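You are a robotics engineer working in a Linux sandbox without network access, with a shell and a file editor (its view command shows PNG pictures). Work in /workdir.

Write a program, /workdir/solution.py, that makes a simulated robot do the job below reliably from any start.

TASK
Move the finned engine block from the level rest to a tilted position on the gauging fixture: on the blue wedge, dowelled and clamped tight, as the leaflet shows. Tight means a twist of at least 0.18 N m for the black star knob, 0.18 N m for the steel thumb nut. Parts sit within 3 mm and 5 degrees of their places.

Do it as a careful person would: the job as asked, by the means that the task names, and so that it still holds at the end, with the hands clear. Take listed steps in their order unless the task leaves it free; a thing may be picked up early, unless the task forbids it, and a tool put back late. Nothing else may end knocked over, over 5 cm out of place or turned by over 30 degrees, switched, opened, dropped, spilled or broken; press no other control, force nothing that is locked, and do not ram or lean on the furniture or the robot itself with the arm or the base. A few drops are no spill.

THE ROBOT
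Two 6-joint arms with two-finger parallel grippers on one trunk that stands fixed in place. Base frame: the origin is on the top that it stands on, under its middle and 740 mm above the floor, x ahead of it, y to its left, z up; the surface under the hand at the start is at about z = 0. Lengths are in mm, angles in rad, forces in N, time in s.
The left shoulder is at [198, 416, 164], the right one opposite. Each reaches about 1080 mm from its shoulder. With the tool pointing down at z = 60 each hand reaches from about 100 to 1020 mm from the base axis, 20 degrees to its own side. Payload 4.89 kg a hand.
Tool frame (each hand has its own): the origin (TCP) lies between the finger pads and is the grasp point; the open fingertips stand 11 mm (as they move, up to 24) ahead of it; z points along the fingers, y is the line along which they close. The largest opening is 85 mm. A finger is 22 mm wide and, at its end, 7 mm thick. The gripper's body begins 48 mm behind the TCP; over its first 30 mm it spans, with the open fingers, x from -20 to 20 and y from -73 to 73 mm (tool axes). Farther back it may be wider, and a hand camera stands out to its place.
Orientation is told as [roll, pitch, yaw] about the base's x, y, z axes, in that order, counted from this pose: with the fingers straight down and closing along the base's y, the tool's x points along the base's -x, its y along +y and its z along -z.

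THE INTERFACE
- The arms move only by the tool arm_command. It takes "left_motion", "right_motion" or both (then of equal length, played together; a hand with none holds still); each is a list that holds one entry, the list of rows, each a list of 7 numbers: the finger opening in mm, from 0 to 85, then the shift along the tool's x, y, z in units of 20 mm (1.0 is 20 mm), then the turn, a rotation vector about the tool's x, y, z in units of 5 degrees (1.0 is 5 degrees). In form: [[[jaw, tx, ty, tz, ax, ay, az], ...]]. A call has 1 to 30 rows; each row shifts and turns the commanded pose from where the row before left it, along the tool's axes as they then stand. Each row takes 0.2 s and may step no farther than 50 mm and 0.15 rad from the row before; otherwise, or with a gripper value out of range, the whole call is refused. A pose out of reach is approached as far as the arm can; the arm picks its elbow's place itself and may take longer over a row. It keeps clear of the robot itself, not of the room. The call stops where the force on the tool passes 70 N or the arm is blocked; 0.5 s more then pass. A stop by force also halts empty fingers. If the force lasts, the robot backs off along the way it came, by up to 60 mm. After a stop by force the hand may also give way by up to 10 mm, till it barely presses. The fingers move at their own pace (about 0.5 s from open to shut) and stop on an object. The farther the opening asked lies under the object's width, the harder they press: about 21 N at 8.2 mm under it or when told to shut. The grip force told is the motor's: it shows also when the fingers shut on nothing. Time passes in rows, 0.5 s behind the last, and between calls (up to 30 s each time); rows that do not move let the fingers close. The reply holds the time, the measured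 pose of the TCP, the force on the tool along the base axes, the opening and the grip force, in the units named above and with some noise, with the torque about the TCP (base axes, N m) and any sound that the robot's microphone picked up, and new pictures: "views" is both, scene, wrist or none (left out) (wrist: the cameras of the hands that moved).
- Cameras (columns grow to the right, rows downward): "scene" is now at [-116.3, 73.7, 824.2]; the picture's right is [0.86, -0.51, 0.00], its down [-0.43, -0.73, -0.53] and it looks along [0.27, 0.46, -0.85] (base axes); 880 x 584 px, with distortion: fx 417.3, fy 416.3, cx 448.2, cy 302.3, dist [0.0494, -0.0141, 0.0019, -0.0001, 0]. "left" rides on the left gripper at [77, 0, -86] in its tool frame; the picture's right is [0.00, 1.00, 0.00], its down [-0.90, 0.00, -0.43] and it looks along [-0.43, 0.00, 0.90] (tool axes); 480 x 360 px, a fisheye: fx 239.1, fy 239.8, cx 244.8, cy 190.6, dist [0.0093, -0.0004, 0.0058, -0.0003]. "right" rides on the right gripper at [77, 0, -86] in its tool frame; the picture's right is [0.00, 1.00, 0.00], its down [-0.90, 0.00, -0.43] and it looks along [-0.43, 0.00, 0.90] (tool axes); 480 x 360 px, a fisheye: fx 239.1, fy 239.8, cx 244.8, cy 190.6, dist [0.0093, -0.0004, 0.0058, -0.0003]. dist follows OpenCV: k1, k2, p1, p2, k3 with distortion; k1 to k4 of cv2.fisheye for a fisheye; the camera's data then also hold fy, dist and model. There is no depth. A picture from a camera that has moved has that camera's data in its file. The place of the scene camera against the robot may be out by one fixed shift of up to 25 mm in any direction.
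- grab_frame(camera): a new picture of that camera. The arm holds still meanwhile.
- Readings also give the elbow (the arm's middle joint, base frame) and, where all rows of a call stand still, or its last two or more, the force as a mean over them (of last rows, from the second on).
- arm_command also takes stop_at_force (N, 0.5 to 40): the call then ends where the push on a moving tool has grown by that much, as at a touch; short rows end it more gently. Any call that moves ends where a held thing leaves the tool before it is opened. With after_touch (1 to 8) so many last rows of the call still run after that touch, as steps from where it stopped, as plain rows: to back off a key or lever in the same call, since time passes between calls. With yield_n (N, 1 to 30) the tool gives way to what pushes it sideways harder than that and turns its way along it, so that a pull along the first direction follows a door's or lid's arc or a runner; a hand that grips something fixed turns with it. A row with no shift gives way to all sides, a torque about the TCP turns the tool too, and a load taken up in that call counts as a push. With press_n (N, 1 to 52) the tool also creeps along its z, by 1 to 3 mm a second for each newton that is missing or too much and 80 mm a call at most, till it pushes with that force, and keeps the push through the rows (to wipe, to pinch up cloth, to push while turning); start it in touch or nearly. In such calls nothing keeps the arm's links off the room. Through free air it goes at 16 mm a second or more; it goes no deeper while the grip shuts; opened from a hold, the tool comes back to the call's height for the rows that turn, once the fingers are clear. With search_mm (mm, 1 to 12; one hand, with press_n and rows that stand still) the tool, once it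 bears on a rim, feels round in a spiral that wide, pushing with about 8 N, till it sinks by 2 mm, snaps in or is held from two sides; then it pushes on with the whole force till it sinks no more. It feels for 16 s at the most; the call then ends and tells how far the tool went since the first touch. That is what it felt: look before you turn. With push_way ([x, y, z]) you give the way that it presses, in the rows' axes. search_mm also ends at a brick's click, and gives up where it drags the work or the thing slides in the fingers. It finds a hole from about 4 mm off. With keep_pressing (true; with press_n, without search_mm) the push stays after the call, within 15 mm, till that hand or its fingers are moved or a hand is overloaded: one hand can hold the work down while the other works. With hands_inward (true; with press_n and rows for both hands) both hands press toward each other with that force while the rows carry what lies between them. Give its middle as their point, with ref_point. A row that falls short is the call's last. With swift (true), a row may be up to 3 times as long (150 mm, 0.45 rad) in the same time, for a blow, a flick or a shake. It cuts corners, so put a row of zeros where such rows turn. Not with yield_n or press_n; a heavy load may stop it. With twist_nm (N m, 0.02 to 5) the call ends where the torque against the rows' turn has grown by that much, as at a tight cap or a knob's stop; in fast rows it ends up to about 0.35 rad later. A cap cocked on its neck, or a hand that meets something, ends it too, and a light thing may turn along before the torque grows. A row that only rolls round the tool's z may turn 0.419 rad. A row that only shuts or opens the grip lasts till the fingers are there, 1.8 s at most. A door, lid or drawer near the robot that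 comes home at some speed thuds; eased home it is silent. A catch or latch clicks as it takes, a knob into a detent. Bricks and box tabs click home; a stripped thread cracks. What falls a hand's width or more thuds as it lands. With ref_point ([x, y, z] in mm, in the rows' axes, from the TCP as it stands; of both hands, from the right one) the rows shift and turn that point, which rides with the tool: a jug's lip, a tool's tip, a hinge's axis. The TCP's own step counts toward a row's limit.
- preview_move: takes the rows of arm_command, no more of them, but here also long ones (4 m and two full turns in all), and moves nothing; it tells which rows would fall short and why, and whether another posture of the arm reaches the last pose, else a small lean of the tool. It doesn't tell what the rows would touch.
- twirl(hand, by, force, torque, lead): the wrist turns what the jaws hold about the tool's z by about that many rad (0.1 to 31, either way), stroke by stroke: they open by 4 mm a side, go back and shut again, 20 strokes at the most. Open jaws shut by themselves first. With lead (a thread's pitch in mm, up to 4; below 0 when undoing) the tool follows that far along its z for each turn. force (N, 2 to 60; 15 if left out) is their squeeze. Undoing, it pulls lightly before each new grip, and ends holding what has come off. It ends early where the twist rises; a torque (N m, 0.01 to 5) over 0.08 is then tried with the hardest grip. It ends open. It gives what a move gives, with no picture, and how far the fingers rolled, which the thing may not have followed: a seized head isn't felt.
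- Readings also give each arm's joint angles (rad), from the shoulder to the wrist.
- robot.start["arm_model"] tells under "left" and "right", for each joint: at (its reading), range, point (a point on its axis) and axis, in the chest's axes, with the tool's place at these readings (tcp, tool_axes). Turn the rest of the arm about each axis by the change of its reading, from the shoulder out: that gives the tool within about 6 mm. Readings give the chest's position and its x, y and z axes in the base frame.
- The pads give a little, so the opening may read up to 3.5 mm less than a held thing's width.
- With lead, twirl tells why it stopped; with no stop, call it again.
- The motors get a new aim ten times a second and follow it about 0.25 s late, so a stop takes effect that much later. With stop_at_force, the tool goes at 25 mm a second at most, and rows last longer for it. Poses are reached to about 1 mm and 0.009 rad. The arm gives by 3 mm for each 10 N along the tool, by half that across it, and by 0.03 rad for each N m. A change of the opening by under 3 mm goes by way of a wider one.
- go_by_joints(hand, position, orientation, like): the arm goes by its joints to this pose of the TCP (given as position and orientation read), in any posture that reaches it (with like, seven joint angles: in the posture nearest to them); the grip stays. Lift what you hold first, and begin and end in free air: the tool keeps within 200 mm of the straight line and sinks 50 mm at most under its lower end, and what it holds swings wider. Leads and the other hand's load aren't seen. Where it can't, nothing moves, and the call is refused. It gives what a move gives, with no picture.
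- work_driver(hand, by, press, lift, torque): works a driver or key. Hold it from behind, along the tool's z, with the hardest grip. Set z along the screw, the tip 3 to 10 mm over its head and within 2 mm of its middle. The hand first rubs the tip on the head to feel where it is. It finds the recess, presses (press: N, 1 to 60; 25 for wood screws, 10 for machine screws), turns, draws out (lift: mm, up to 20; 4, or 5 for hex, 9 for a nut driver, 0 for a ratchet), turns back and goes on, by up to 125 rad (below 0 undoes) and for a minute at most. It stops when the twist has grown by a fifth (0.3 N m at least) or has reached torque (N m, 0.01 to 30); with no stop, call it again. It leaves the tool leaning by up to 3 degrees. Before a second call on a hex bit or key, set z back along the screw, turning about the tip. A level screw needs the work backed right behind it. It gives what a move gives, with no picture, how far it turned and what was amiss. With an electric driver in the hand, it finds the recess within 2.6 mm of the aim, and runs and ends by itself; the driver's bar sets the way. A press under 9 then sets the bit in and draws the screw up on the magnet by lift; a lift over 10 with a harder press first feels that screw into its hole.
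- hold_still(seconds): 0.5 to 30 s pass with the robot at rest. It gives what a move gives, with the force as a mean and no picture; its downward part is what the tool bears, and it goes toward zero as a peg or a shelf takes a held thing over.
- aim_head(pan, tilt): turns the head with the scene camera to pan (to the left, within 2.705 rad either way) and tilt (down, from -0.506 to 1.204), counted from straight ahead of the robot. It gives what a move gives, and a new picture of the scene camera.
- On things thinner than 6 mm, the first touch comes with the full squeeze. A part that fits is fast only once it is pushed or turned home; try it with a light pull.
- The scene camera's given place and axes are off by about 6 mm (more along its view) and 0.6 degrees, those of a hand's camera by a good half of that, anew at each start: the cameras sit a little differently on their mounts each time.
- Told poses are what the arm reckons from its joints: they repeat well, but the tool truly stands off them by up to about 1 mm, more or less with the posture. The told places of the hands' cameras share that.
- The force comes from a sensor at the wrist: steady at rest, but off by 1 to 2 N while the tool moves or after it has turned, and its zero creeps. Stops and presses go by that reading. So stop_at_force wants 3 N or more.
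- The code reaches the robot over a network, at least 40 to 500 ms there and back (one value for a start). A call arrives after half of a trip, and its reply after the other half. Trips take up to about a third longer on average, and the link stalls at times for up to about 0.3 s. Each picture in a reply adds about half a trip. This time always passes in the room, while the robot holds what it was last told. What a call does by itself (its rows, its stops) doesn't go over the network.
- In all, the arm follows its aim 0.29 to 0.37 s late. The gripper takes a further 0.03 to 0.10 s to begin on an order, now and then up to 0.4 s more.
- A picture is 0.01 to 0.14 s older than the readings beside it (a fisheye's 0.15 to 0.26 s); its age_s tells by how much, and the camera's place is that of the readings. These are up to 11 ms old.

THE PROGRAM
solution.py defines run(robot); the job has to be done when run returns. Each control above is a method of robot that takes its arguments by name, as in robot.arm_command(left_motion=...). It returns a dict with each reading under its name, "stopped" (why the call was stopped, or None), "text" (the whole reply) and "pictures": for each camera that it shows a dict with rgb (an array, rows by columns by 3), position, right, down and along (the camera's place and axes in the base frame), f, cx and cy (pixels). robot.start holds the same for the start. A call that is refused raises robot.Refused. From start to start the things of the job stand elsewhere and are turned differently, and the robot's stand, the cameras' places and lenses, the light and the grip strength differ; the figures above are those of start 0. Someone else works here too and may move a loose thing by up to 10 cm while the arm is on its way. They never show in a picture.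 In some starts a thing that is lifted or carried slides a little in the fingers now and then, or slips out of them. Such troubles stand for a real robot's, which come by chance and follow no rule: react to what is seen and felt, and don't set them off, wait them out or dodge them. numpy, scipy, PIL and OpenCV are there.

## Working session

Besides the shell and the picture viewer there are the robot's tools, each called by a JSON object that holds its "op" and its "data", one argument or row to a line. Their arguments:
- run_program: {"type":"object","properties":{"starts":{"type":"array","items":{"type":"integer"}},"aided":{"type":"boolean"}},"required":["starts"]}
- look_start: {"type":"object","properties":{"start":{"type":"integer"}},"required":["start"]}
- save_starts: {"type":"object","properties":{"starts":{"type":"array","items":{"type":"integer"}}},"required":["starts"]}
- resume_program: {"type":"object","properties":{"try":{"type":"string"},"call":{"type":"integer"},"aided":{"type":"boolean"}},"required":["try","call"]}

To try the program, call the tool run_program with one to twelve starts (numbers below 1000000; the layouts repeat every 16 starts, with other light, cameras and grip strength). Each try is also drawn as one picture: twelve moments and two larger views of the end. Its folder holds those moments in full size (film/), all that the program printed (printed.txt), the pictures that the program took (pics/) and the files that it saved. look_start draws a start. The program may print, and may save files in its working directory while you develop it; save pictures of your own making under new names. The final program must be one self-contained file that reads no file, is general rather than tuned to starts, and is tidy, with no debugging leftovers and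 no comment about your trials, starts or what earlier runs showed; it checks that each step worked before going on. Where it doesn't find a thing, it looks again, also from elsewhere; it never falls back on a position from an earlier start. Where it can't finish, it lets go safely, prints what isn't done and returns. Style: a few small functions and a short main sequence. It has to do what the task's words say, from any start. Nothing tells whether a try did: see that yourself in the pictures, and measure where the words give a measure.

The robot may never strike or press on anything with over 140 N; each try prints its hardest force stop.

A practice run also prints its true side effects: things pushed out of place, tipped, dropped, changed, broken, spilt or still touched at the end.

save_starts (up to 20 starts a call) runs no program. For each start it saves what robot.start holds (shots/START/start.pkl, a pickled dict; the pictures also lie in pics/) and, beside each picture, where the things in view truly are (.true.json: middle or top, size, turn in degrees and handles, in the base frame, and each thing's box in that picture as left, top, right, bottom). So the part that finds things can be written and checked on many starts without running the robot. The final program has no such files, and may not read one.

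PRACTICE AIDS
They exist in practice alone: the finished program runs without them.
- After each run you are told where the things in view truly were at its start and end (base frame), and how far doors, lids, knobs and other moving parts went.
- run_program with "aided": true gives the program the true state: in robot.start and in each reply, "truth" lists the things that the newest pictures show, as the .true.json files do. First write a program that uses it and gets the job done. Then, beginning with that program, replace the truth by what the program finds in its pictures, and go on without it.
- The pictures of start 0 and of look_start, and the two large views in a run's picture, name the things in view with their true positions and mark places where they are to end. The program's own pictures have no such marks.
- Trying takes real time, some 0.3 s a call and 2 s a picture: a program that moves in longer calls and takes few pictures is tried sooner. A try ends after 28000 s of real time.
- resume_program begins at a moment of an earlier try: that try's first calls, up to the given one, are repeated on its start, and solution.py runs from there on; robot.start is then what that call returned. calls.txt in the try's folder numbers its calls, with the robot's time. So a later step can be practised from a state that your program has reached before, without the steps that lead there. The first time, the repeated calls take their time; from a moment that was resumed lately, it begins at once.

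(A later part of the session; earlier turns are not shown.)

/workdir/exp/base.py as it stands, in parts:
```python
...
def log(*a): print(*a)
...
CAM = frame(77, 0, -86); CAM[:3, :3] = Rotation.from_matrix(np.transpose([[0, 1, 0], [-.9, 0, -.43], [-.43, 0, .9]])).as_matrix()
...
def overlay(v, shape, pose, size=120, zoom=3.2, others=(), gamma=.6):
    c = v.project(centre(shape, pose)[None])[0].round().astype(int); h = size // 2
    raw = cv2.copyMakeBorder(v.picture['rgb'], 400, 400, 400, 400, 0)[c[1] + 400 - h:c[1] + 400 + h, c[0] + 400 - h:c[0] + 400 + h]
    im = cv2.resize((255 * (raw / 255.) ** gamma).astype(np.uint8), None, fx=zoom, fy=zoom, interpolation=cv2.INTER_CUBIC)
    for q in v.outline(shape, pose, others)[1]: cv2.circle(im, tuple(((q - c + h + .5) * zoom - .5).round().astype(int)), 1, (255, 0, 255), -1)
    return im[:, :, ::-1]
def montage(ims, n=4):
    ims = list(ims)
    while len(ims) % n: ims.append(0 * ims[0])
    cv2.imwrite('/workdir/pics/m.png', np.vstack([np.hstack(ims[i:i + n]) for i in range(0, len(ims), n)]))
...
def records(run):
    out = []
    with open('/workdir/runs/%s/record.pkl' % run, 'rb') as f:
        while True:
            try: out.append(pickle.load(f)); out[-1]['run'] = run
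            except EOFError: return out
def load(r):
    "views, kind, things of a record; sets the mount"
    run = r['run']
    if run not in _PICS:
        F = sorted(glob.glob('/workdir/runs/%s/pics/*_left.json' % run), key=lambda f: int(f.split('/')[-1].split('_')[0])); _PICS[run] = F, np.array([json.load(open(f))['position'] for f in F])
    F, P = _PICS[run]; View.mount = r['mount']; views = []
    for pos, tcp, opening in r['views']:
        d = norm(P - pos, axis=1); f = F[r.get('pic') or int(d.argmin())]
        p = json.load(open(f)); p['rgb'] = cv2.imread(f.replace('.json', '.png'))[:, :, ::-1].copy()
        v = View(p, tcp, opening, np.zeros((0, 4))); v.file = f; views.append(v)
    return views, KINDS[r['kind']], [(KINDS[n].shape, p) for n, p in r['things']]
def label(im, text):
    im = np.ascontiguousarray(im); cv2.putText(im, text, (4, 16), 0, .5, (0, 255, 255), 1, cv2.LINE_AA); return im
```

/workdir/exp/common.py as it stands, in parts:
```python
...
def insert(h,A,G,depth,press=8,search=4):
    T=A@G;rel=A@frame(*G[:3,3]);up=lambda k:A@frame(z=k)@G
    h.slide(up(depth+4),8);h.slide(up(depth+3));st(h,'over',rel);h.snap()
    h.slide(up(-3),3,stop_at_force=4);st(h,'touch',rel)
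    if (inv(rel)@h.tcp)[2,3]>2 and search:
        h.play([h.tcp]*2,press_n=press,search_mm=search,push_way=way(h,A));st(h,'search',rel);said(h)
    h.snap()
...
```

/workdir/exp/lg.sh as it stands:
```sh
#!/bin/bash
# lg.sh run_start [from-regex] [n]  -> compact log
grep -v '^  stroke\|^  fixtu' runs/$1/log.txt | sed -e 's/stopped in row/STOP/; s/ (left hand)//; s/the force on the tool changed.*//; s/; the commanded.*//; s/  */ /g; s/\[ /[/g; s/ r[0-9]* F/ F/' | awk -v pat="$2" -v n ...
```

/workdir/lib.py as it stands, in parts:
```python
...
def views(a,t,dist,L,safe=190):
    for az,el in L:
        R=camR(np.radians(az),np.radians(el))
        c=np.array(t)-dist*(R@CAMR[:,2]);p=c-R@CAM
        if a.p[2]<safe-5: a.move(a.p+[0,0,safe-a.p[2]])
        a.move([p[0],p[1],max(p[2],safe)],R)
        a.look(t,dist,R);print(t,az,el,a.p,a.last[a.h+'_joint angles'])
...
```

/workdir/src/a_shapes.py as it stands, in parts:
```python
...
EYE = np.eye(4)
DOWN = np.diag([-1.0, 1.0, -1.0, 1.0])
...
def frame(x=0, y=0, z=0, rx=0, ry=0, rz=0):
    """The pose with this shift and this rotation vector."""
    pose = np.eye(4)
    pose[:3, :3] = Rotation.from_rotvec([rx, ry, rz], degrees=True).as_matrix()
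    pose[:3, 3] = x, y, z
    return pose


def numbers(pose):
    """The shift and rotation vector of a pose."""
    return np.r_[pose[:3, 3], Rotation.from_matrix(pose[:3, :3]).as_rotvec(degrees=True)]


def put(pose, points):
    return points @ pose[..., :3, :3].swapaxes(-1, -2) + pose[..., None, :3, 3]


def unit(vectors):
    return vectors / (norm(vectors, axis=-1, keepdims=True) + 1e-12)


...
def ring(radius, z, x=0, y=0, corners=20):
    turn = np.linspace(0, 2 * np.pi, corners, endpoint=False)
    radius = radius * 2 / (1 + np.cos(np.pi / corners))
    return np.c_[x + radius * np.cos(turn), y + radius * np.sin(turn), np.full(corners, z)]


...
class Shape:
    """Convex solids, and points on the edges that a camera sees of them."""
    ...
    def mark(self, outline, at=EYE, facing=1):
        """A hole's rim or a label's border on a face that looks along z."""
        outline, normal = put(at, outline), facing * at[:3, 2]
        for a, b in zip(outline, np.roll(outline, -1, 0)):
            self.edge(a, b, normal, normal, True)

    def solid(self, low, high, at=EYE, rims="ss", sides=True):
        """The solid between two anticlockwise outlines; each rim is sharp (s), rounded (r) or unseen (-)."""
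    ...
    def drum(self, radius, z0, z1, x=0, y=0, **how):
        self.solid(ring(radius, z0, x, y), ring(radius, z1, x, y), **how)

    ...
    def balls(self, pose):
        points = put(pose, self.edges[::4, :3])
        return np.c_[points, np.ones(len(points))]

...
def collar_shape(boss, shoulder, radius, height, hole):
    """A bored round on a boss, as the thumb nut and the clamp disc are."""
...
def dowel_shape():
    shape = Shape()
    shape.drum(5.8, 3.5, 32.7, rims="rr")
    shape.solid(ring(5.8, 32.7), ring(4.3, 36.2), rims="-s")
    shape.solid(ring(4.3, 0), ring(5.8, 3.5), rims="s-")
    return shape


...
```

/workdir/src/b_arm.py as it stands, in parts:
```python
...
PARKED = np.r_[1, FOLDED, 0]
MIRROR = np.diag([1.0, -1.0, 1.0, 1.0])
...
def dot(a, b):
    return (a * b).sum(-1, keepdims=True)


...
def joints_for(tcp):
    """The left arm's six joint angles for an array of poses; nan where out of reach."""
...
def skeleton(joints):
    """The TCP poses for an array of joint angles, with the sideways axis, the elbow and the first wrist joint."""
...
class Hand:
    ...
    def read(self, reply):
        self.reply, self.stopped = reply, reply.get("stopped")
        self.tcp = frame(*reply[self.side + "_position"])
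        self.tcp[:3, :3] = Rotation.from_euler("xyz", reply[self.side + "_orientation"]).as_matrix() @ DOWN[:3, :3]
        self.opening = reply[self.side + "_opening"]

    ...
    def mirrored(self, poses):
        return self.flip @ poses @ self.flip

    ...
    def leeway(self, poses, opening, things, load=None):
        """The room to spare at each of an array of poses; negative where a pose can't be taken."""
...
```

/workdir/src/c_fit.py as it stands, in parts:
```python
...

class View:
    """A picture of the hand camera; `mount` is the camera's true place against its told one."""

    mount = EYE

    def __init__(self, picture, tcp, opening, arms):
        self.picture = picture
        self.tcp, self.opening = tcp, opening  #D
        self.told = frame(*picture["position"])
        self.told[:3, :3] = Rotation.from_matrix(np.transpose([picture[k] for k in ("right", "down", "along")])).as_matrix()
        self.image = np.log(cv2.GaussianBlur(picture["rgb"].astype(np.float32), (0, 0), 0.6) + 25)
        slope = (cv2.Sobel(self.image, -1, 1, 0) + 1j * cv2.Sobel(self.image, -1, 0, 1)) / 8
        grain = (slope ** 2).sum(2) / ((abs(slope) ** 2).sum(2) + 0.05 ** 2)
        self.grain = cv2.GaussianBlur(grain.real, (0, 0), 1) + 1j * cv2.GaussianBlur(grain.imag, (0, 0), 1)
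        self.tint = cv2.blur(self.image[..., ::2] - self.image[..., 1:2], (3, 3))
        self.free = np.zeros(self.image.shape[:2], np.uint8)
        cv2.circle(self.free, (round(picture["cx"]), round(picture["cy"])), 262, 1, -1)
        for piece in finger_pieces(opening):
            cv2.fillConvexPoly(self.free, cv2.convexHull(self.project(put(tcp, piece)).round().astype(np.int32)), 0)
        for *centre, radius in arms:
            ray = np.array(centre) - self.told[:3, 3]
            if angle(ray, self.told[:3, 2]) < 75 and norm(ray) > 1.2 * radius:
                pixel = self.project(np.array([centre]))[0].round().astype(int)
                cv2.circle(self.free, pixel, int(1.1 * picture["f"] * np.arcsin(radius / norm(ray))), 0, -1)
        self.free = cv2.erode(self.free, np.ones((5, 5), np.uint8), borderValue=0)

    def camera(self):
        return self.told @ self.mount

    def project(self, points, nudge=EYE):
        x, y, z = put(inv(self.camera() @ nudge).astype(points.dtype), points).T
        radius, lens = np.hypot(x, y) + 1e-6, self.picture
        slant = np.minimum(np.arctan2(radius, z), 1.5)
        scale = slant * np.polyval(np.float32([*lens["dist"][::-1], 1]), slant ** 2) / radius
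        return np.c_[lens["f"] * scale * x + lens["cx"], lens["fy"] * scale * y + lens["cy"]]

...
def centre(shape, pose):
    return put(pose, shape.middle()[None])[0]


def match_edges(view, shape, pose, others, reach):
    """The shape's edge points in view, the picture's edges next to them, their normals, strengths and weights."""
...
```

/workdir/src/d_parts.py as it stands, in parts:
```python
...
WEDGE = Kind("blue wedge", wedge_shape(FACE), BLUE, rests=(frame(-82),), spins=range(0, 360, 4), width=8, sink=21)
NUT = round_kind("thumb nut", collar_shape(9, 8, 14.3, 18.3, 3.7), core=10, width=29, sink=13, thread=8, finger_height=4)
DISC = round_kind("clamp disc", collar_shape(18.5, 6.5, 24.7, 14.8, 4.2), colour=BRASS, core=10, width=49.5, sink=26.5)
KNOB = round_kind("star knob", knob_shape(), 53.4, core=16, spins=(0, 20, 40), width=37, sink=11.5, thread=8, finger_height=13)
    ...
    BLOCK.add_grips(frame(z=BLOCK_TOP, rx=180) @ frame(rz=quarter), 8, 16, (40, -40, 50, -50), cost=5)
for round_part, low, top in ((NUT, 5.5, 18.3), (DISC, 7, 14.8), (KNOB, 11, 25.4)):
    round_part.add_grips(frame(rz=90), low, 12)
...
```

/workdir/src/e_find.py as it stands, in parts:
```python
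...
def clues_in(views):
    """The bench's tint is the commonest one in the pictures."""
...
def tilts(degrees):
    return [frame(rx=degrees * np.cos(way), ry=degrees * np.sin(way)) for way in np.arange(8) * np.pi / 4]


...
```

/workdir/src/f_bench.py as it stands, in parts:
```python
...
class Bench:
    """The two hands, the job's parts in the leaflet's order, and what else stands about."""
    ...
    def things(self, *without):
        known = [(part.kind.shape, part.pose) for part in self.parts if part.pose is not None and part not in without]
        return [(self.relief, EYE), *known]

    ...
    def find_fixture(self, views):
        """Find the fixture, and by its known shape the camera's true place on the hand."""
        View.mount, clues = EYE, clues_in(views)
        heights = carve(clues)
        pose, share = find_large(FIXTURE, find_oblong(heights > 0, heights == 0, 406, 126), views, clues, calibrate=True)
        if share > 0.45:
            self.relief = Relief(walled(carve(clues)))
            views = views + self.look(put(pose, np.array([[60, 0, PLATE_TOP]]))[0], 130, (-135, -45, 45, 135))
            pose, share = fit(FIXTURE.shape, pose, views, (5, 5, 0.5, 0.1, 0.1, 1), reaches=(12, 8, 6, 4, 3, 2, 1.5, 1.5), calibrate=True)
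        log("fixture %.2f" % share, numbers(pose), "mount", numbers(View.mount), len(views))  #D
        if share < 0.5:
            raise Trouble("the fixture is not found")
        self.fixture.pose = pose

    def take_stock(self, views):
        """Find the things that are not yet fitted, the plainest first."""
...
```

```bash
cd /workdir
cat > exp/shapefit.py <<'E'
exec(open('/workdir/exp/base.py').read())
import os
from scipy.optimize import least_squares
from scipy.spatial import cKDTree
Shape.edge=(lambda self,a,b,normal,other,sharp:setattr(self,'edges',np.vstack([self.edges,np.r_[(a+b)/2,unit(b-a),normal,other,sharp,norm(b-a)/3][None]])))
def shapefit(make,p,groups,prior,its=4):
    "groups: [views, pose, mount, dof mask]"
    p=np.array(p,float); n=len(p); p0=p.copy()
    for it in range(its):
        sh=make(p); M=[]
        for g in groups:
            View.mount=g[2]; M.append([match_edges(v,sh,g[1],(),2.5 if it<2 else 1.5) for v in g[0]])
        I=[[cKDTree(sh.edges[:,:3]).query(m[0])[1] for m in mm] for mm in M]
        def one(s,k,d):
            g=groups[k]; View.mount=g[2]; Q=g[1]@frame(*d*g[3])
            return np.concatenate([dot(v.project(put(Q,s.edges[i,:3]))-m[1],m[2])[:,0]*np.sqrt(m[3]) for v,m,i in zip(g[0],M[k],I[k])])
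        r0=[one(sh,k,np.zeros(6)) for k in range(len(groups))]; N=np.cumsum([0]+[len(r) for r in r0]); J=np.zeros((N[-1],n+6*len(groups)))
        for j in range(n):
            s=make(p+1e-3*np.eye(n)[j]); J[:,j]=(np.concatenate([one(s,k,np.zeros(6)) for k in range(len(groups))])-np.concatenate(r0))/1e-3
        for k in range(len(groups)):
            for j in range(6): J[N[k]:N[k+1],n+6*k+j]=(one(sh,k,1e-3*np.eye(6)[j])-r0[k])/1e-3
        r=np.concatenate(r0); x=np.zeros(J.shape[1]); P=np.r_[1/np.array(prior)**2,np.ones(6*len(groups))*.3]
        for _ in range(8):
            w=1/(1+((r+J@x)/.7)**2)**2; x=-np.linalg.solve(J.T*w@J+np.diag(P),J.T*w@r+P*np.r_[p-p0,0*x[n:]])
        p=p+x[:n]
        for k,g in enumerate(groups): g[1]=g[1]@frame(*x[n+6*k:n+6*k+6]*g[3])
        print(p,'share %.2f'%(sum(m[3]@(abs(one(sh,k,np.zeros(6))[sum(len(q[0]) for q in M[k][:i]):][:len(m[0])])<.8) for k in range(len(groups)) for i,m in enumerate(M[k]))/sum(m[4].sum() for mm in M for m in mm)))
    return p
def groups_of(name,runs='036*'):
    G=[]
    for run in sorted(os.path.basename(d) for d in glob.glob('/workdir/runs/'+runs)):
        first=True
        for r in records(run):
            if r['kind']==name and r['tag'] in('inspect','take') and r['pose'][2,3]<3 and r['pose'][2,2]>.99:
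                V,k,T=load(r); G.append([V,frame(*r['pose'][:2,3],0,rz=numbers(r['pose'])[5]),r['mount'],np.array([1,1,.2,0,0,0])])
            if r['kind']==name and r['tag']=='hold' and norm(r['pose'][:2,3]-[285,460])>120:
                V,k,T=load(r); G.append([V,V[0].tcp@r['held'],r['mount'],np.array([1,1,.3,.3,.3,0])])
    return G
E
cat > /tmp/nut.py <<'E'
exec(open('/workdir/exp/shapefit.py').read())
def make(p):
    r,z1,z2,rt,z3,h=p; s=Shape(); s.drum(9,0,z1,rims='s-'); s.drum(r,z1,z2,rims='sr'); s.solid(ring(r,z2),ring(rt,z3),rims='-s'); s.mark(ring(h,z3)); return s
G=groups_of('thumb nut'); print(len(G))
p=shapefit(make,[14.9,7,16.5,13.6,18,4.4],G,[1]*6,6)
ims=[]
for g in G[::2][:12]: View.mount=g[2]; ims.append(overlay(g[0][0],make(p),g[1],96,4,(),.9))
montage(ims)
def make(p):
    r,z1,z2,rt,z3=p; s=Shape(); s.drum(r,z1,z2,rims='rr'); s.solid(ring(r,z2),ring(rt,z3),rims='-s'); s.solid(ring(rt,0),ring(r,z1),rims='s-'); return s
G=groups_of('dowel'); print(len(G)); shapefit(make,[5.8,3.5,32.7,4.3,36.2],G,[1]*5)
def make(p): return collar_shape(18.5,*p)
G=groups_of('clamp disc'); print(len(G)); shapefit(make,[6.5,24.7,14.8,4.2],G,[1]*4)
E
python3 /tmp/nut.py
```

```text
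17
[14.13  5.64 17.38 13.84 18.02  4.1 ] share 0.60
[13.9   5.65 17.87 13.83 18.01  4.12] share 0.70
[13.88  5.61 17.91 13.82 18.03  4.12] share 0.72
[13.87  5.61 17.91 13.82 18.02  4.12] share 0.73
[13.89  5.63 17.86 13.82 17.99  4.12] share 0.72
[13.88  5.64 17.86 13.82 17.96  4.12] share 0.72
29
[ 5.56  2.98 33.35  4.47 36.05] share 0.65
[ 5.49  2.9  33.63  4.49 36.13] share 0.70
[ 5.51  2.98 33.6   4.49 36.11] share 0.72
[ 5.5   2.96 33.62  4.5  36.1 ] share 0.73
9
[ 6.26 24.51 15.04  4.34] share 0.70
[ 6.4  24.51 15.08  4.35] share 0.75
[ 6.38 24.53 15.04  4.34] share 0.77
[ 6.43 24.54 15.01  4.34] share 0.77
```

View /workdir/pics/m.png

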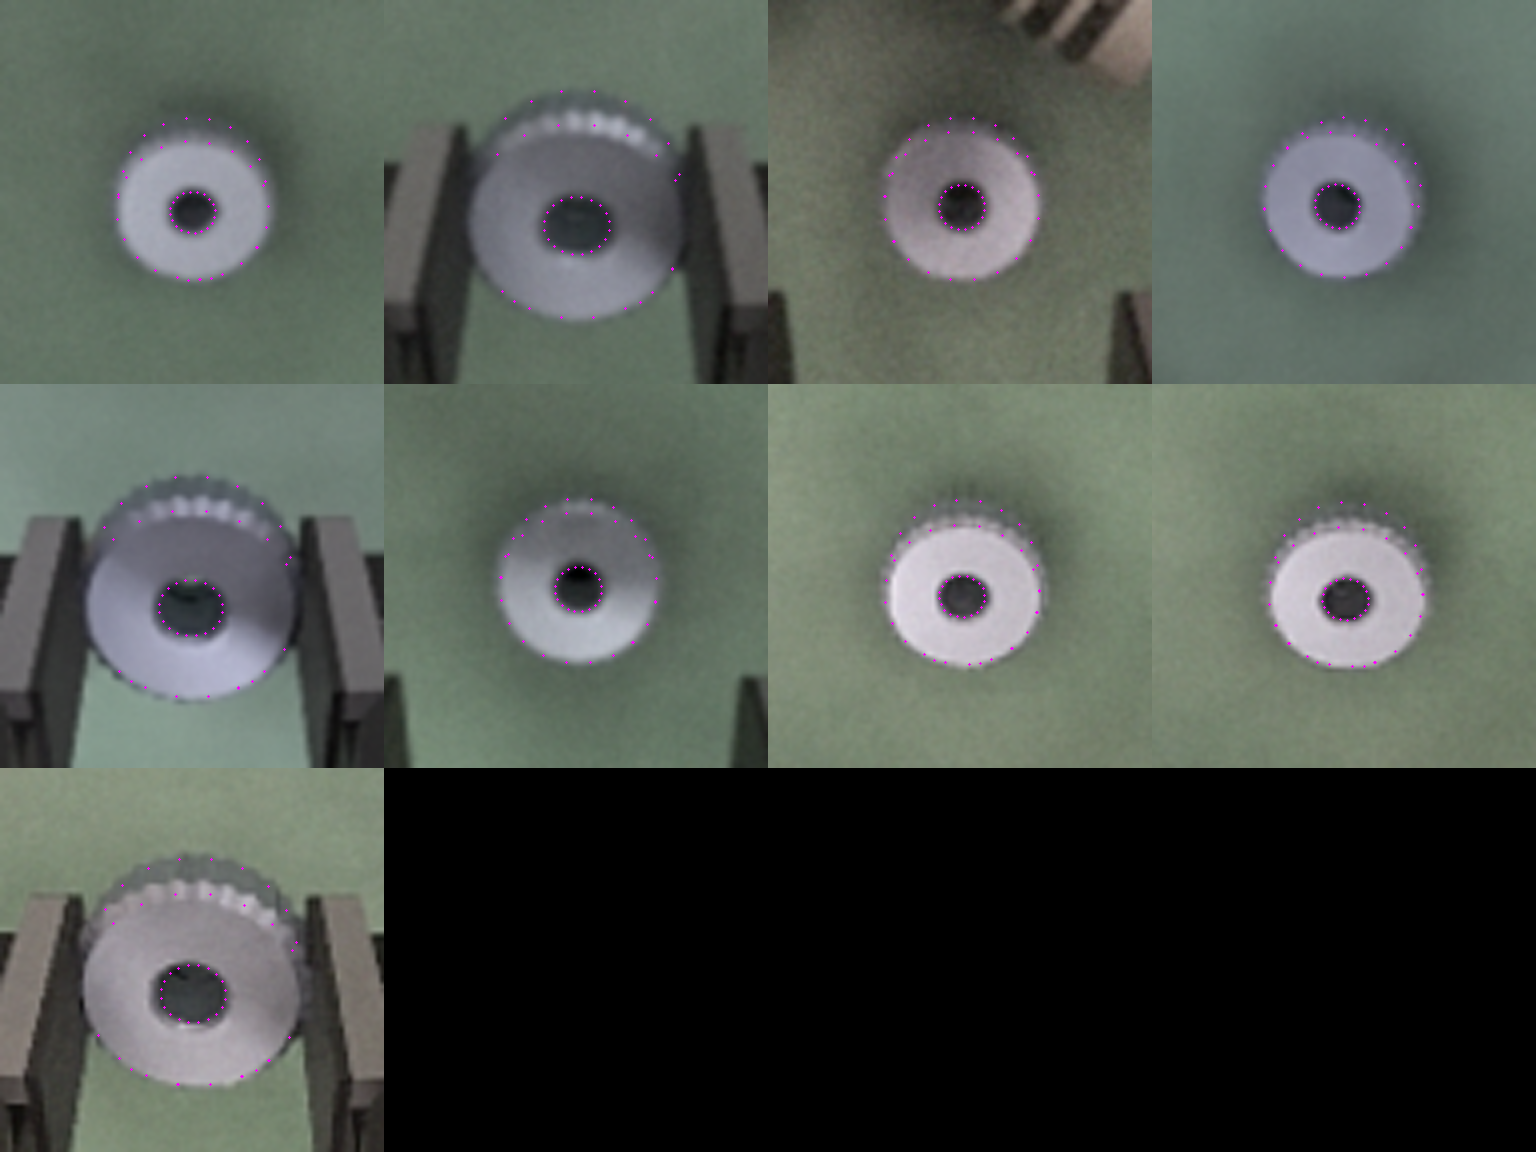

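```bash
cd /workdir; cat > exp/sub.py <<'E'
def sub(f,a,b,n=1):
    f='/workdir/'+f; s=open(f).read(); assert s.count(a)>=1,(f,a); open(f,'w').write(s.replace(a,b) if n==0 else s.replace(a,b,n))
def between(f,a,b,new):
    f='/workdir/'+f; s=open(f).read(); i=s.index(a); j=s.index(b,i) if b else len(s); open(f,'w').write(s[:i]+new+s[j:])
E
python3 - <<'E'
exec(open('/workdir/exp/sub.py').read())
sub('src/d_parts.py','collar_shape(9, 8, 14.3, 18.3, 3.7)','collar_shape(9, 5.6, 13.9, 18, 4.15)')
sub('src/d_parts.py','collar_shape(18.5, 6.5, 24.7, 14.8, 4.2)','collar_shape(18.5, 6.4, 24.6, 15, 4.35)')
sub('src/d_parts.py','(NUT, 5.5, 18.3), (DISC, 7, 14.8)','(NUT, 5.5, 18), (DISC, 7, 15)')
sub('src/a_shapes.py','''    shape.drum(5.8, 3.5, 32.7, rims="rr")
    shape.solid(ring(5.8, 32.7), ring(4.3, 36.2), rims="-s")
    shape.solid(ring(4.3, 0), ring(5.8, 3.5), rims="s-")
''','''    shape.drum(5.65, 3, 33, rims="rr")
    shape.solid(ring(5.65, 33), ring(4.5, 36), rims="-s")
    shape.solid(ring(4.5, 0), ring(5.65, 3), rims="s-")
''')
between('src/c_fit.py','class View:','        self.image = ','''class View:
    """A picture of the hand camera. `mount` is the camera's pose on the tool: first as told, later as measured."""

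    mount = None

    def __init__(self, picture, tcp, opening, arms):
        self.picture, self.tcp = picture, tcp
        self.opening = opening  #D
        told = frame(*picture["position"])
        told[:3, :3] = Rotation.from_matrix(np.transpose([picture[k] for k in ("right", "down", "along")])).as_matrix()
        self.told_mount = inv(tcp) @ told
        if View.mount is None:
            View.mount = self.told_mount
''')
sub('src/c_fit.py','self.told[','told[',0)
sub('src/c_fit.py','return self.told @ self.mount','return self.tcp @ self.mount')
sub('src/f_bench.py','View.mount, clues = EYE, clues_in(views)','View.mount, clues = views[0].told_mount, clues_in(views)')
sub('src/f_bench.py','numbers(View.mount), len','numbers(inv(views[0].told_mount) @ View.mount), len')
sub('exp/base.py',"View.mount = r['mount']; views","View.mount = r['mount'] if norm(r['mount'][:3, 3]) > 50 else CAM @ r['mount']; views")
E
cat >> exp/base.py <<'E'
class Fake:
    "a robot that only holds readings"
    def __init__(self, left=PARKED, right=PARKED):
        self.start = {}
        for s, j in (('left', left), ('right', right)): self.start.update(readings(s, j))
def readings(s, j, opening=85.):
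    t = skeleton(np.array(j)[None])[0][0]; t = t if s == 'left' else MIRROR @ t @ MIRROR
    return {s + '_position': t[:3, 3], s + '_orientation': Rotation.from_matrix(t[:3, :3] @ DOWN[:3, :3]).as_euler('xyz'), s + '_opening': opening, s + '_joint angles': np.insert(j, 2, 0)}
def place(hand, tcp, opening=85.):
    hand.read({**hand.reply, **readings(hand.side, joints_for(hand.mirrored(tcp)), opening)})
def pics_views(run, ids):
    "views from a run's left pictures, by their order"
    F = sorted(glob.glob('/workdir/runs/%s/pics/*_left.json' % run), key=lambda f: int(f.split('/')[-1].split('_')[0])); out = []; B = Bench(Fake())
    for i in ids:
        p = json.load(open(F[i])); p['rgb'] = cv2.imread(F[i].replace('.json', '.png'))[:, :, ::-1].copy()
        t = frame(*p['position']); t[:3, :3] = Rotation.from_matrix(np.transpose([p[k] for k in ("right", "down", "along")])).as_matrix()
        place(B.left, t @ inv(CAM)); out.append(View(p, t @ inv(CAM), 85, np.vstack([B.left.balls(), B.right.balls()])))
    return out
def bench_of(run):
    View.mount = None; B = Bench(Fake()); V = pics_views(run, range(1, 14)); look = B.look; B.look = lambda *a: V[9:]
    B.find_fixture(V[:9]); B.take_stock(V[:9]); del B.look
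    return B
E
ls runs/036_start10/pics | head -30 | tr '\n' ' '
cat > /tmp/a.py <<'E'
exec(open('/workdir/exp/base.py').read())
B=bench_of('036_start10'); pickle.dump((B.relief.gaps,[p.pose for p in B.parts]),open('/tmp/b10.pkl','wb'))
g=B.relief.gaps; H=(g==0).sum(2)*8
im=cv2.applyColorMap(np.uint8(np.clip(H,0,255)),cv2.COLORMAP_TURBO); cv2.imwrite('/workdir/pics/m.png',cv2.resize(im[::-1,::-1],None,fx=5,fy=5,interpolation=cv2.INTER_NEAREST))
point=centre(NUT.shape,B.job[1].pose)
slants = [(0, EYE)] + [(degrees / 4, tilt) for degrees in (12, 24, 36) for tilt in tilts(degrees)]
for yaw in (-50,50):
    costs, poses = zip(*[(cost + abs(turn) / 10 + back / 10, frame(*point) @ tilt @ frame(z=80 + back, rz=yaw + turn) @ DOWN) for cost, tilt in slants for turn in (0, -20, 20, -45, 45) for back in (0, 60)])
    for T in (B.things(),B.things()[1:],[]):
        room=B.left.leeway(np.array(poses),85,T); print(yaw,len(T),(room>6).sum(),(room>-99).sum(),room.max())
E
python3 /tmp/a.py
```

```text
000_left.json 000_left.png 000_right.json 000_right.png 000_scene.json 000_scene.png 007_left.json 007_left.png 009_left.json 009_left.png 012_left.json 012_left.png 014_left.json 014_left.png 017_left.json 017_left.png 019_left.json 019_left.png 022_left.json 022_left.png 024_left.json 024_left.png 027_left.json 027_left.png 030_left.json 030_left.png 032_left.json 032_left.png 035_left.json 035_left.png fixture 0.80 [285.03 558.75  -0.32  -0.01  -0.02 -89.95] mount [ 2.71  0.31  7.09 -0.21 -0.18  0.19] 13
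  found blue wedge 0.84 2 [259.8 201.7  68.3 -90.1   0. ]
  found red wedge 0.89 2 [364.8 201.7  66.1 -90.1   0. ]
  found clamp disc 0.88 3 [429.8 606.1   7.    1.7   0. ]
  found engine block 0.81 5 [271.9 932.6  38.4  92.2   0. ]
  found dowel holder 0.82 1 [330.2 838.8   7.5  90.1   0. ]
  found thumb nut 0.64 3 [102.4 654.5   8.4   0.9   0. ]
  found star knob 0.82 3 [185.6 785.3  12.6  77.1   0. ]
  found dowel 0.91 2 [122.9 590.9  17.8  -0.3   0. ]
  found dowel 0.73 1 [379.6 546.4   5.8 168.8  90. ]
-50 12 123 123 21.0
-50 11 123 123 21.0
-50 0 123 123 21.0
50 12 147 150 21.0
50 11 147 150 21.0
50 0 147 150 21.0
```

View /workdir/pics/m.png

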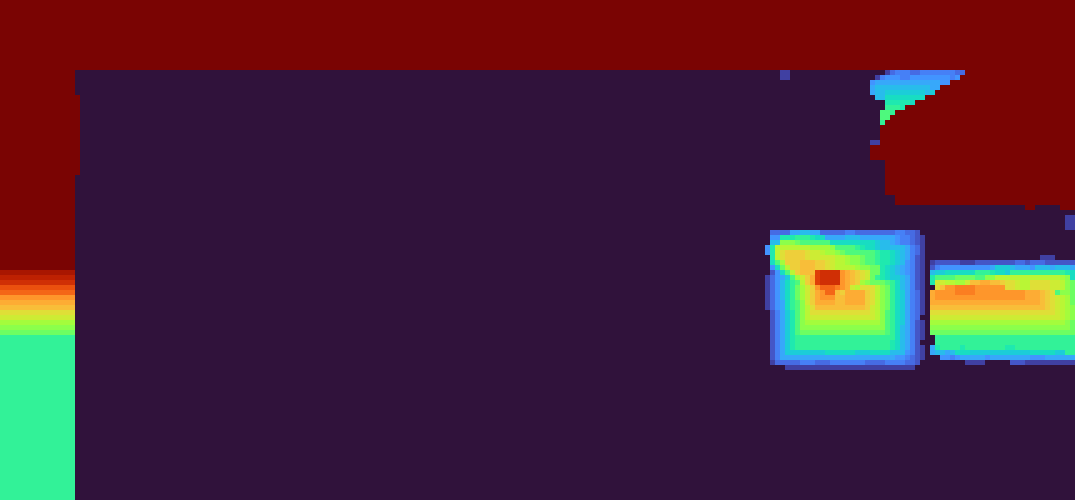

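```bash
cd /workdir; exp/lg.sh 036_start0 "FITTED dowel" 150 | grep -v "travel left [0-9]* \[[0-9.-]* [0-9.-]* 310\|found red\|found dowel h\|found clamp\|found star\|found eng" | head -60; echo ---1; exp/lg.sh 036_start1 "inspect engine" 130 | grep -v "travel left [0-9]* \[[0-9.-]* [0-9.-]* 310\|found red\|found dowel h\|found clamp"  | head -90
```

```text
FITTED dowel c437 t768 F[-0.1 0.1 -0.2] jaw 85.1 
 travel left 14 [404.55 692.36 85.84 0. 0. -50. ]
 travel left 14 [404.55 692.36 85.84 0. 0. 50. ]
inspect dowel 0.36 [405.5 695.8 5.9 -42.4 90. ] seat [-226.5 106.05 -113.7 -42.89 65.42 30.08] c441 t777 F[-0.7 0.2 -1. ] jaw 85.1 
grip dowel seat 11.6 take 3.6 cost 7.7 8
 travel left 15 [365.56 729.94 66.65 -14.14 -38.29 -38.86]
take dowel 0.30 [-0.02 0.12 1.12 -0.02 -0. -0. ] c444 t783 F[-2.4 -0.4 -1.3] jaw 27.7 
TROUBLE the dowel has been moved c444 t783 F[-2.4 -0.4 -1.3] jaw 27.7 
---1
inspect engine block 0.65 [232.4 825.3 27.8 -140.8 90. ] seat [-275.5 -29.13 -134.74 91.5 -54.94 -25.21] c202 t494 F[1.6 -1.8 3. ] jaw 85.1 
grip engine block seat 7.6 take -4.4 cost 7.7 13
 travel left 16 [196.77 868.96 72.89 -17.7 -37.31 -48.65]
take engine block 0.57 [-0.32 0. 0.02 -0. 0.24 0. ] c205 t502 F[-0.5 -1.2 1.9] jaw 72.4 
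 shut [-0.14 -0.48 -0.55 0.42 -0.34 0.21] c208 t509 F[-0.4 0.3 -0.4] jaw 56.1 
TROUBLE the engine block did not come along: STOP 7: the held thing left the tool
 found engine block 0.68 3 [231.3 829.4 27.5 -140.2 90. ]
 found star knob 0.80 3 [157.9 908.1 12.8 50.2 0. ]
 travel left 50 [231.28 829.44 157.52 0. 0. -50. ]
 travel left 14 [231.28 829.44 157.52 0. 0. 50. ]
inspect engine block 0.64 [231.2 829.8 27.9 -140.6 90. ] seat [-279.81 -30.25 -136.22 91.5 -54.78 -25.03] c235 t582 F[2. -0.4 1.8] jaw 85.1 
grip engine block seat 9.4 take -2.6 cost 4.9 14
 travel left 16 [190.77 878.89 65.74 -22.02 -46.62 -47.23]
take engine block 0.64 [-0. 0.05 0.21 0. 0.09 0.01] c238 t590 F[-0.3 -0.6 0.6] jaw 71.9 
 shut [-0.09 0.37 0.18 0.06 0.03 -0.03] c241 t596 F[-0.9 1.2 0.2] jaw 56.1 
 hold [0.37 0.64 0.07 0.11 0.07 0.37 0.41 0.07] [-0.1 0.26 0.42 0.02 0.8 5.21] c243 t599 F[-0.5 0.2 -3.8] jaw 56.1 
 travel left 29 [292.63 428.16 227.71 24.2 38.64 8.69]
 hold [0.15 0.64 0.34 0.18 0.5 0.01 0.44 0.07] [-0.76 -0.76 2.13 -2.23 4.23 -0.48] c245 t607 F[2.6 1.7 -4.5] jaw 56.1 
 local 0.99 [-0.12 0.47 -0.05 -0.01 0. 0.03]
 over [-0.48 0.48 103.93 -0.12 0.21 0.31] c247 t610 F[-0.8 -0.4 -3.9] jaw 56.1 
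 touch 25.9 [-0.93 -0.49 25.88 0.08 0.03 -0.1 ] c248 t616 F[-0.4 -0.3 -1.8] jaw 56.1 STOP 22: 
 press 25.6 [-0.06 0.53 25.62 0.01 -0.1 -0.18] c249 t617 F[0.4 -0.7 1. ] jaw 56.1 
 search 25.1 [1.08 0.03 25.12 -0.26 -0.65 2.25] c250 t634 F[-0.9 -1.3 3.3] jaw 56.1 left joints allow a turn about the tool's z of: [2.967, -2.967] the left tool went sin
 hold [0.73 0.69 0.65 0.65 0.4 0.67 0.16 0.3 ] [0.22 0.34 0.02 0.1 -0.05 0.69] c252 t637 F[0.4 0.7 -3.8] jaw 56.1 
 local 0.89 [-0.19 0.54 -0.07 -0.01 0. 0.04]
 over [0.35 0.38 103.75 0.05 0.33 -0.12] c254 t641 F[0.4 0.2 -4.8] jaw 56.1 
 touch 25.8 [-0.41 -0.53 25.78 0.05 0.33 -0.12] c255 t646 F[-0.2 -1. -1.8] jaw 56.1 STOP 21: 
 press 25.6 [0.44 0.28 25.61 -0.12 -0.07 -0.2 ] c256 t647 F[-0.6 -0.8 2.7] jaw 56.1 
 search 25.4 [1.21 0.88 25.45 -0.03 -0.41 2.29] c257 t664 F[-1.4 -3. 3.3] jaw 56.1 left joints allow a turn about the tool's z of: [2.967, -2.967] the left tool went sinc
 hold [0.76 0.73 0.69 0.69 0.17 0.67 0.15 0.21] [-0.09 -0.25 -0.02 -0.06 -0.01 -0.51] c259 t668 F[0.3 -0.9 -4.1] jaw 56.1 
 local 0.85 [-0.19 0.41 -0.07 -0.01 0. 0.03]
 over [0. 0.03 103.97 -0.18 0.03 -0.15] c261 t671 F[-0.1 0. -3.9] jaw 56.1 
 touch 25.9 [0. -0.78 25.85 0.33 -0.12 0.11] c262 t676 F[-0.2 -0.2 -2.8] jaw 56.1 STOP 21: 
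 press 25.1 [0.04 -0.22 25.09 0.21 -0.46 0.02] c263 t678 F[-0.7 -1.5 1.9] jaw 56.1 
 search 24.7 [0.59 -0.48 24.69 0.06 -0.74 2.26] c264 t695 F[-0.6 -3.1 4.1] jaw 56.1 left joints allow a turn about the tool's z of: [2.967, -2.967] the left tool went sin
 hold [0.73 0.72 0.68 0.66 0.15 0.69 0.17 0.28] [0.05 0.02 -0.03 0.01 -0.03 0.48] c266 t698 F[0.4 0.4 -4.7] jaw 56.1 
 travel left 14 [244.07 197.55 101.69 12.01 33.48 -27.98]
 hold [0.75 0.67 0.58 0.61 0.12 0.6 0.13 0.26] [0.3 0.51 0.04 0.13 -0.05 -0.62] c268 t703 F[-0.7 0.5 -4.3] jaw 56.1 
 over [0.22 -0.14 24.23 -0.31 0.24 -0.35] c270 t706 F[0.3 0.7 -4.2] jaw 56.1 
 touch 2.8 [-0.1 0.1 2.79 0.1 0.02 -0.35] c271 t708 F[-0.1 -0.4 -3.3] jaw 56.1 STOP 8: 
 travel left 6 [239.83 200.12 171.79 0. 0. -50. ]
 travel left 14 [239.83 200.12 171.79 0. 0. 50. ]
inspect engine block 0.74 [243.4 199.6 39.1 -119.3 0. ] seat [293.47 -43.14 43.04 5.2 -19.54 -29. ] c278 t720 F[0.7 -1.6 3.3] jaw 85.1 
grip engine block seat 23.3 take 11.7 cost 0.3 19
 travel left 11 [252.3 194.62 112.85 2.57 9.75 -29.2 ]
take engine block 0.75 [0.07 -0.05 -0.03 0.01 -0.02 -0.12] c281 t726 F[-0.5 -0.6 1. ] jaw 72.4 
 shut [0.01 -0. 0.48 0.26 -0. 0.17] c284 t732 F[-0.1 0.4 1.2] jaw 56.1 
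 hold [0.66 0.53 0.47 0.2 0.07 0.24 0.08 0.15] [0.29 0.94 0.17 -0.18 0.01 0.1 ] c286 t734 F[0.6 -0.1 -4. ] jaw 56.1 
 travel left 11 [288.38 428.49 226.72 19.77 9.93 1.86]
 hold [0.74 0.63 0.45 0.35 0.13 0.29 0.11 0.14] [-0.62 -0.41 -0.12 0.04 -0.1 -0.08] c288 t739 F[0.4 -0.7 -3.3] jaw 56.1 
 local 0.81 [-0.19 0.29 -0.09 0. 0. -0. ]
 over [-0.57 0.1 103.34 0.13 0.07 0.01] c290 t742 F[-0.2 -0.2 -3.3] jaw 56.1 
 touch 0.7 [0.42 0.12 0.73 0.13 -0.05 0.03] c291 t748 F[0.5 -0.3 -3.2] jaw 56.1 STOP 27: 
 press 0.7 [0.54 0.53 0.67 0.24 -0.04 0.07] c292 t750 F[0.2 0.1 1.4] jaw 56.1 
 travel left 8 [287.14 449.27 224.33 11.23 5.24 -49.81]
 travel left 14 [287.14 449.27 224.33 11.23 -5.24 49.81]
inspect engine block 0.66 [286.7 476.7 96.6 -89.8 19.9] seat [0.16 0.34 -0.13 0.24 -0.07 0.12] c299 t762 F[0.5 -0.6 0.7] jaw 85.1 
FITTED engine block c299 t762 F[0.5 -0.6 0.7] jaw 85.1 
 travel left 14 [422.63 641.74 86.59 0. 0. -50. ]
 travel left 14 [422.63 641.74 86.59 0. 0. 50. ]
inspect clamp disc 0.91 [422.8 641.5 7.1 1.3 0. ] seat [-121.51 136.49 -181.37 -15.88 -15.62 90.27] c303 t771 F[1.1 -0.2 0.6] jaw 85.1 
grip clamp disc seat 20.5 take 12.0 cost 0.0 11
 travel left 1 [422.76 641.51 77.8 -0. 0. 46.31]
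take clamp disc 0.91 [-0.05 -0.15 -0.01 0. 0. 0.02] c306 t775 F[0.7 -0.6 1.4] jaw 65.1 
 shut [-0.16 -0.65 -0.31 0. -0. 0.03] c309 t782 F[-0.4 -0.1 2.7] jaw 49.5 
 hold [0.84 0.73 0.68 0.18 0.65 0.61 0.66 0.42] [0.02 -0.12 0.01 0.01 -0.01 -0.02] c311 t784 F[-0.3 0.6 -3. ] jaw 49.5 
 travel left 17 [286.78 441.35 194.4 20.02 0.08 0.02]
 hold [0.7 0.65 0.49 0.23 0.59 0.53 0.25 0.26] [0.22 0.13 0.09 -0.01 -0. -0.02] c313 t789 F[-0.6 0.6 -3.7] jaw 49.5 
 local 0.63 [-0.34 0.23 -0.14 -0. 0. 0.01]
 over [-0.02 -0.22 30.04 -0.01 -0.18 0.1 ] c315 t792 F[0.2 -0.3 -1.5] jaw 49.5 
 touch 3.4 [-0.41 0.61 3.37 0.38 0.22 -0.31] c316 t795 F[-0.4 -0.8 -2.5] jaw 49.5 STOP 9: 
 press 0.3 [-0.13 0.28 0.28 0.11 0.22 -0.41] c317 t796 F[0.2 -1.6 -2.7] jaw 49.5 
 travel left 7 [287.02 446.37 214.16 11.23 5.24 -49.81]
 travel left 14 [287.02 446.37 214.16 11.23 -5.24 49.81]
inspect clamp disc 0.80 [286.8 462.9 135.9 -86.6 20. ] seat [-0.36 0.09 0.18 -1.16 -0.01 3.17] c324 t808 F[0.6 -0.6 0.4] jaw 85.1 
FITTED clamp disc c324 t808 F[0.6 -0.6 0.4] jaw 85.1 
 travel left 18 [204.91 908.07 77.57 -15.69 33.66 -48.3 ]
 travel left 14 [204.91 908.07 77.57 15.69 33.66 48.3 ]
inspect star knob 0.81 [157.3 908.6 12.8 50.5 0. ] seat [-372.64 -128.79 -287.74 -24.44 -8.87 138.65] c328 t818 F[2.2 -0.3 -0.1] jaw 85.1 
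grip star knob seat 18.4 take 6.4 cost 4.9 12
 travel left 12 [190.73 880.96 74.06 13.79 38.38 -37.89]
take star knob 0.86 [0.1 0.52 0. -0. 0. -0.15] c331 t824 F[1.3 1.2 -3.2] jaw 53.2 
 shut [0.48 0.13 -0.3 0. 0.27 -0.07] c334 t831 F[-0.2 -0.4 0.7] jaw 38.7 
 hold [0.61 0.52 0.53 0.38 0.4 0.32 0.48 0.36] [0.07 0.4 0.01 -0.04 0. 0.95] c336 t833 F[-0.3 -0.5 -0.8] jaw 38.7 
 travel left 25 [297.72 438.32 201.63 18.8 39.75 7.95]
TROUBLE the left hand was stopped on its way: STOP 10: the held thing left the tool
 found star knob 0.49 3 [33.3 950.9 15.2 -39.8 53.4]
TROUBLE the hand finds no place to look from c358 t869 F[0.6 0.7 0.7] jaw 85.1 
 found star knob 0.52 3 [33.9 950.8 15.2 -9.1 53.4]
TROUBLE the hand finds no place to look from c376 t907 F[0.7 0. 1. ] jaw 85.1 
```

```bash
cd /workdir; cat > /tmp/a.py <<'E'
exec(open('/workdir/exp/base.py').read())
ims=[]
for r in records('036_start1'):
    if r['call'] in (238,243,245,259) and r['tag']!='local':
        V,k,T=load(r)
        for v in V: v.tcp=v.tcp@v.told_mount@inv(CAM); ims.append(label(overlay(v,k.shape,r['pose'],384,2,T,.8),'%s c%d'%(r['tag'],r['call'])))
montage(ims,2)
E
python3 /tmp/a.py
```

```text
(no output)
```

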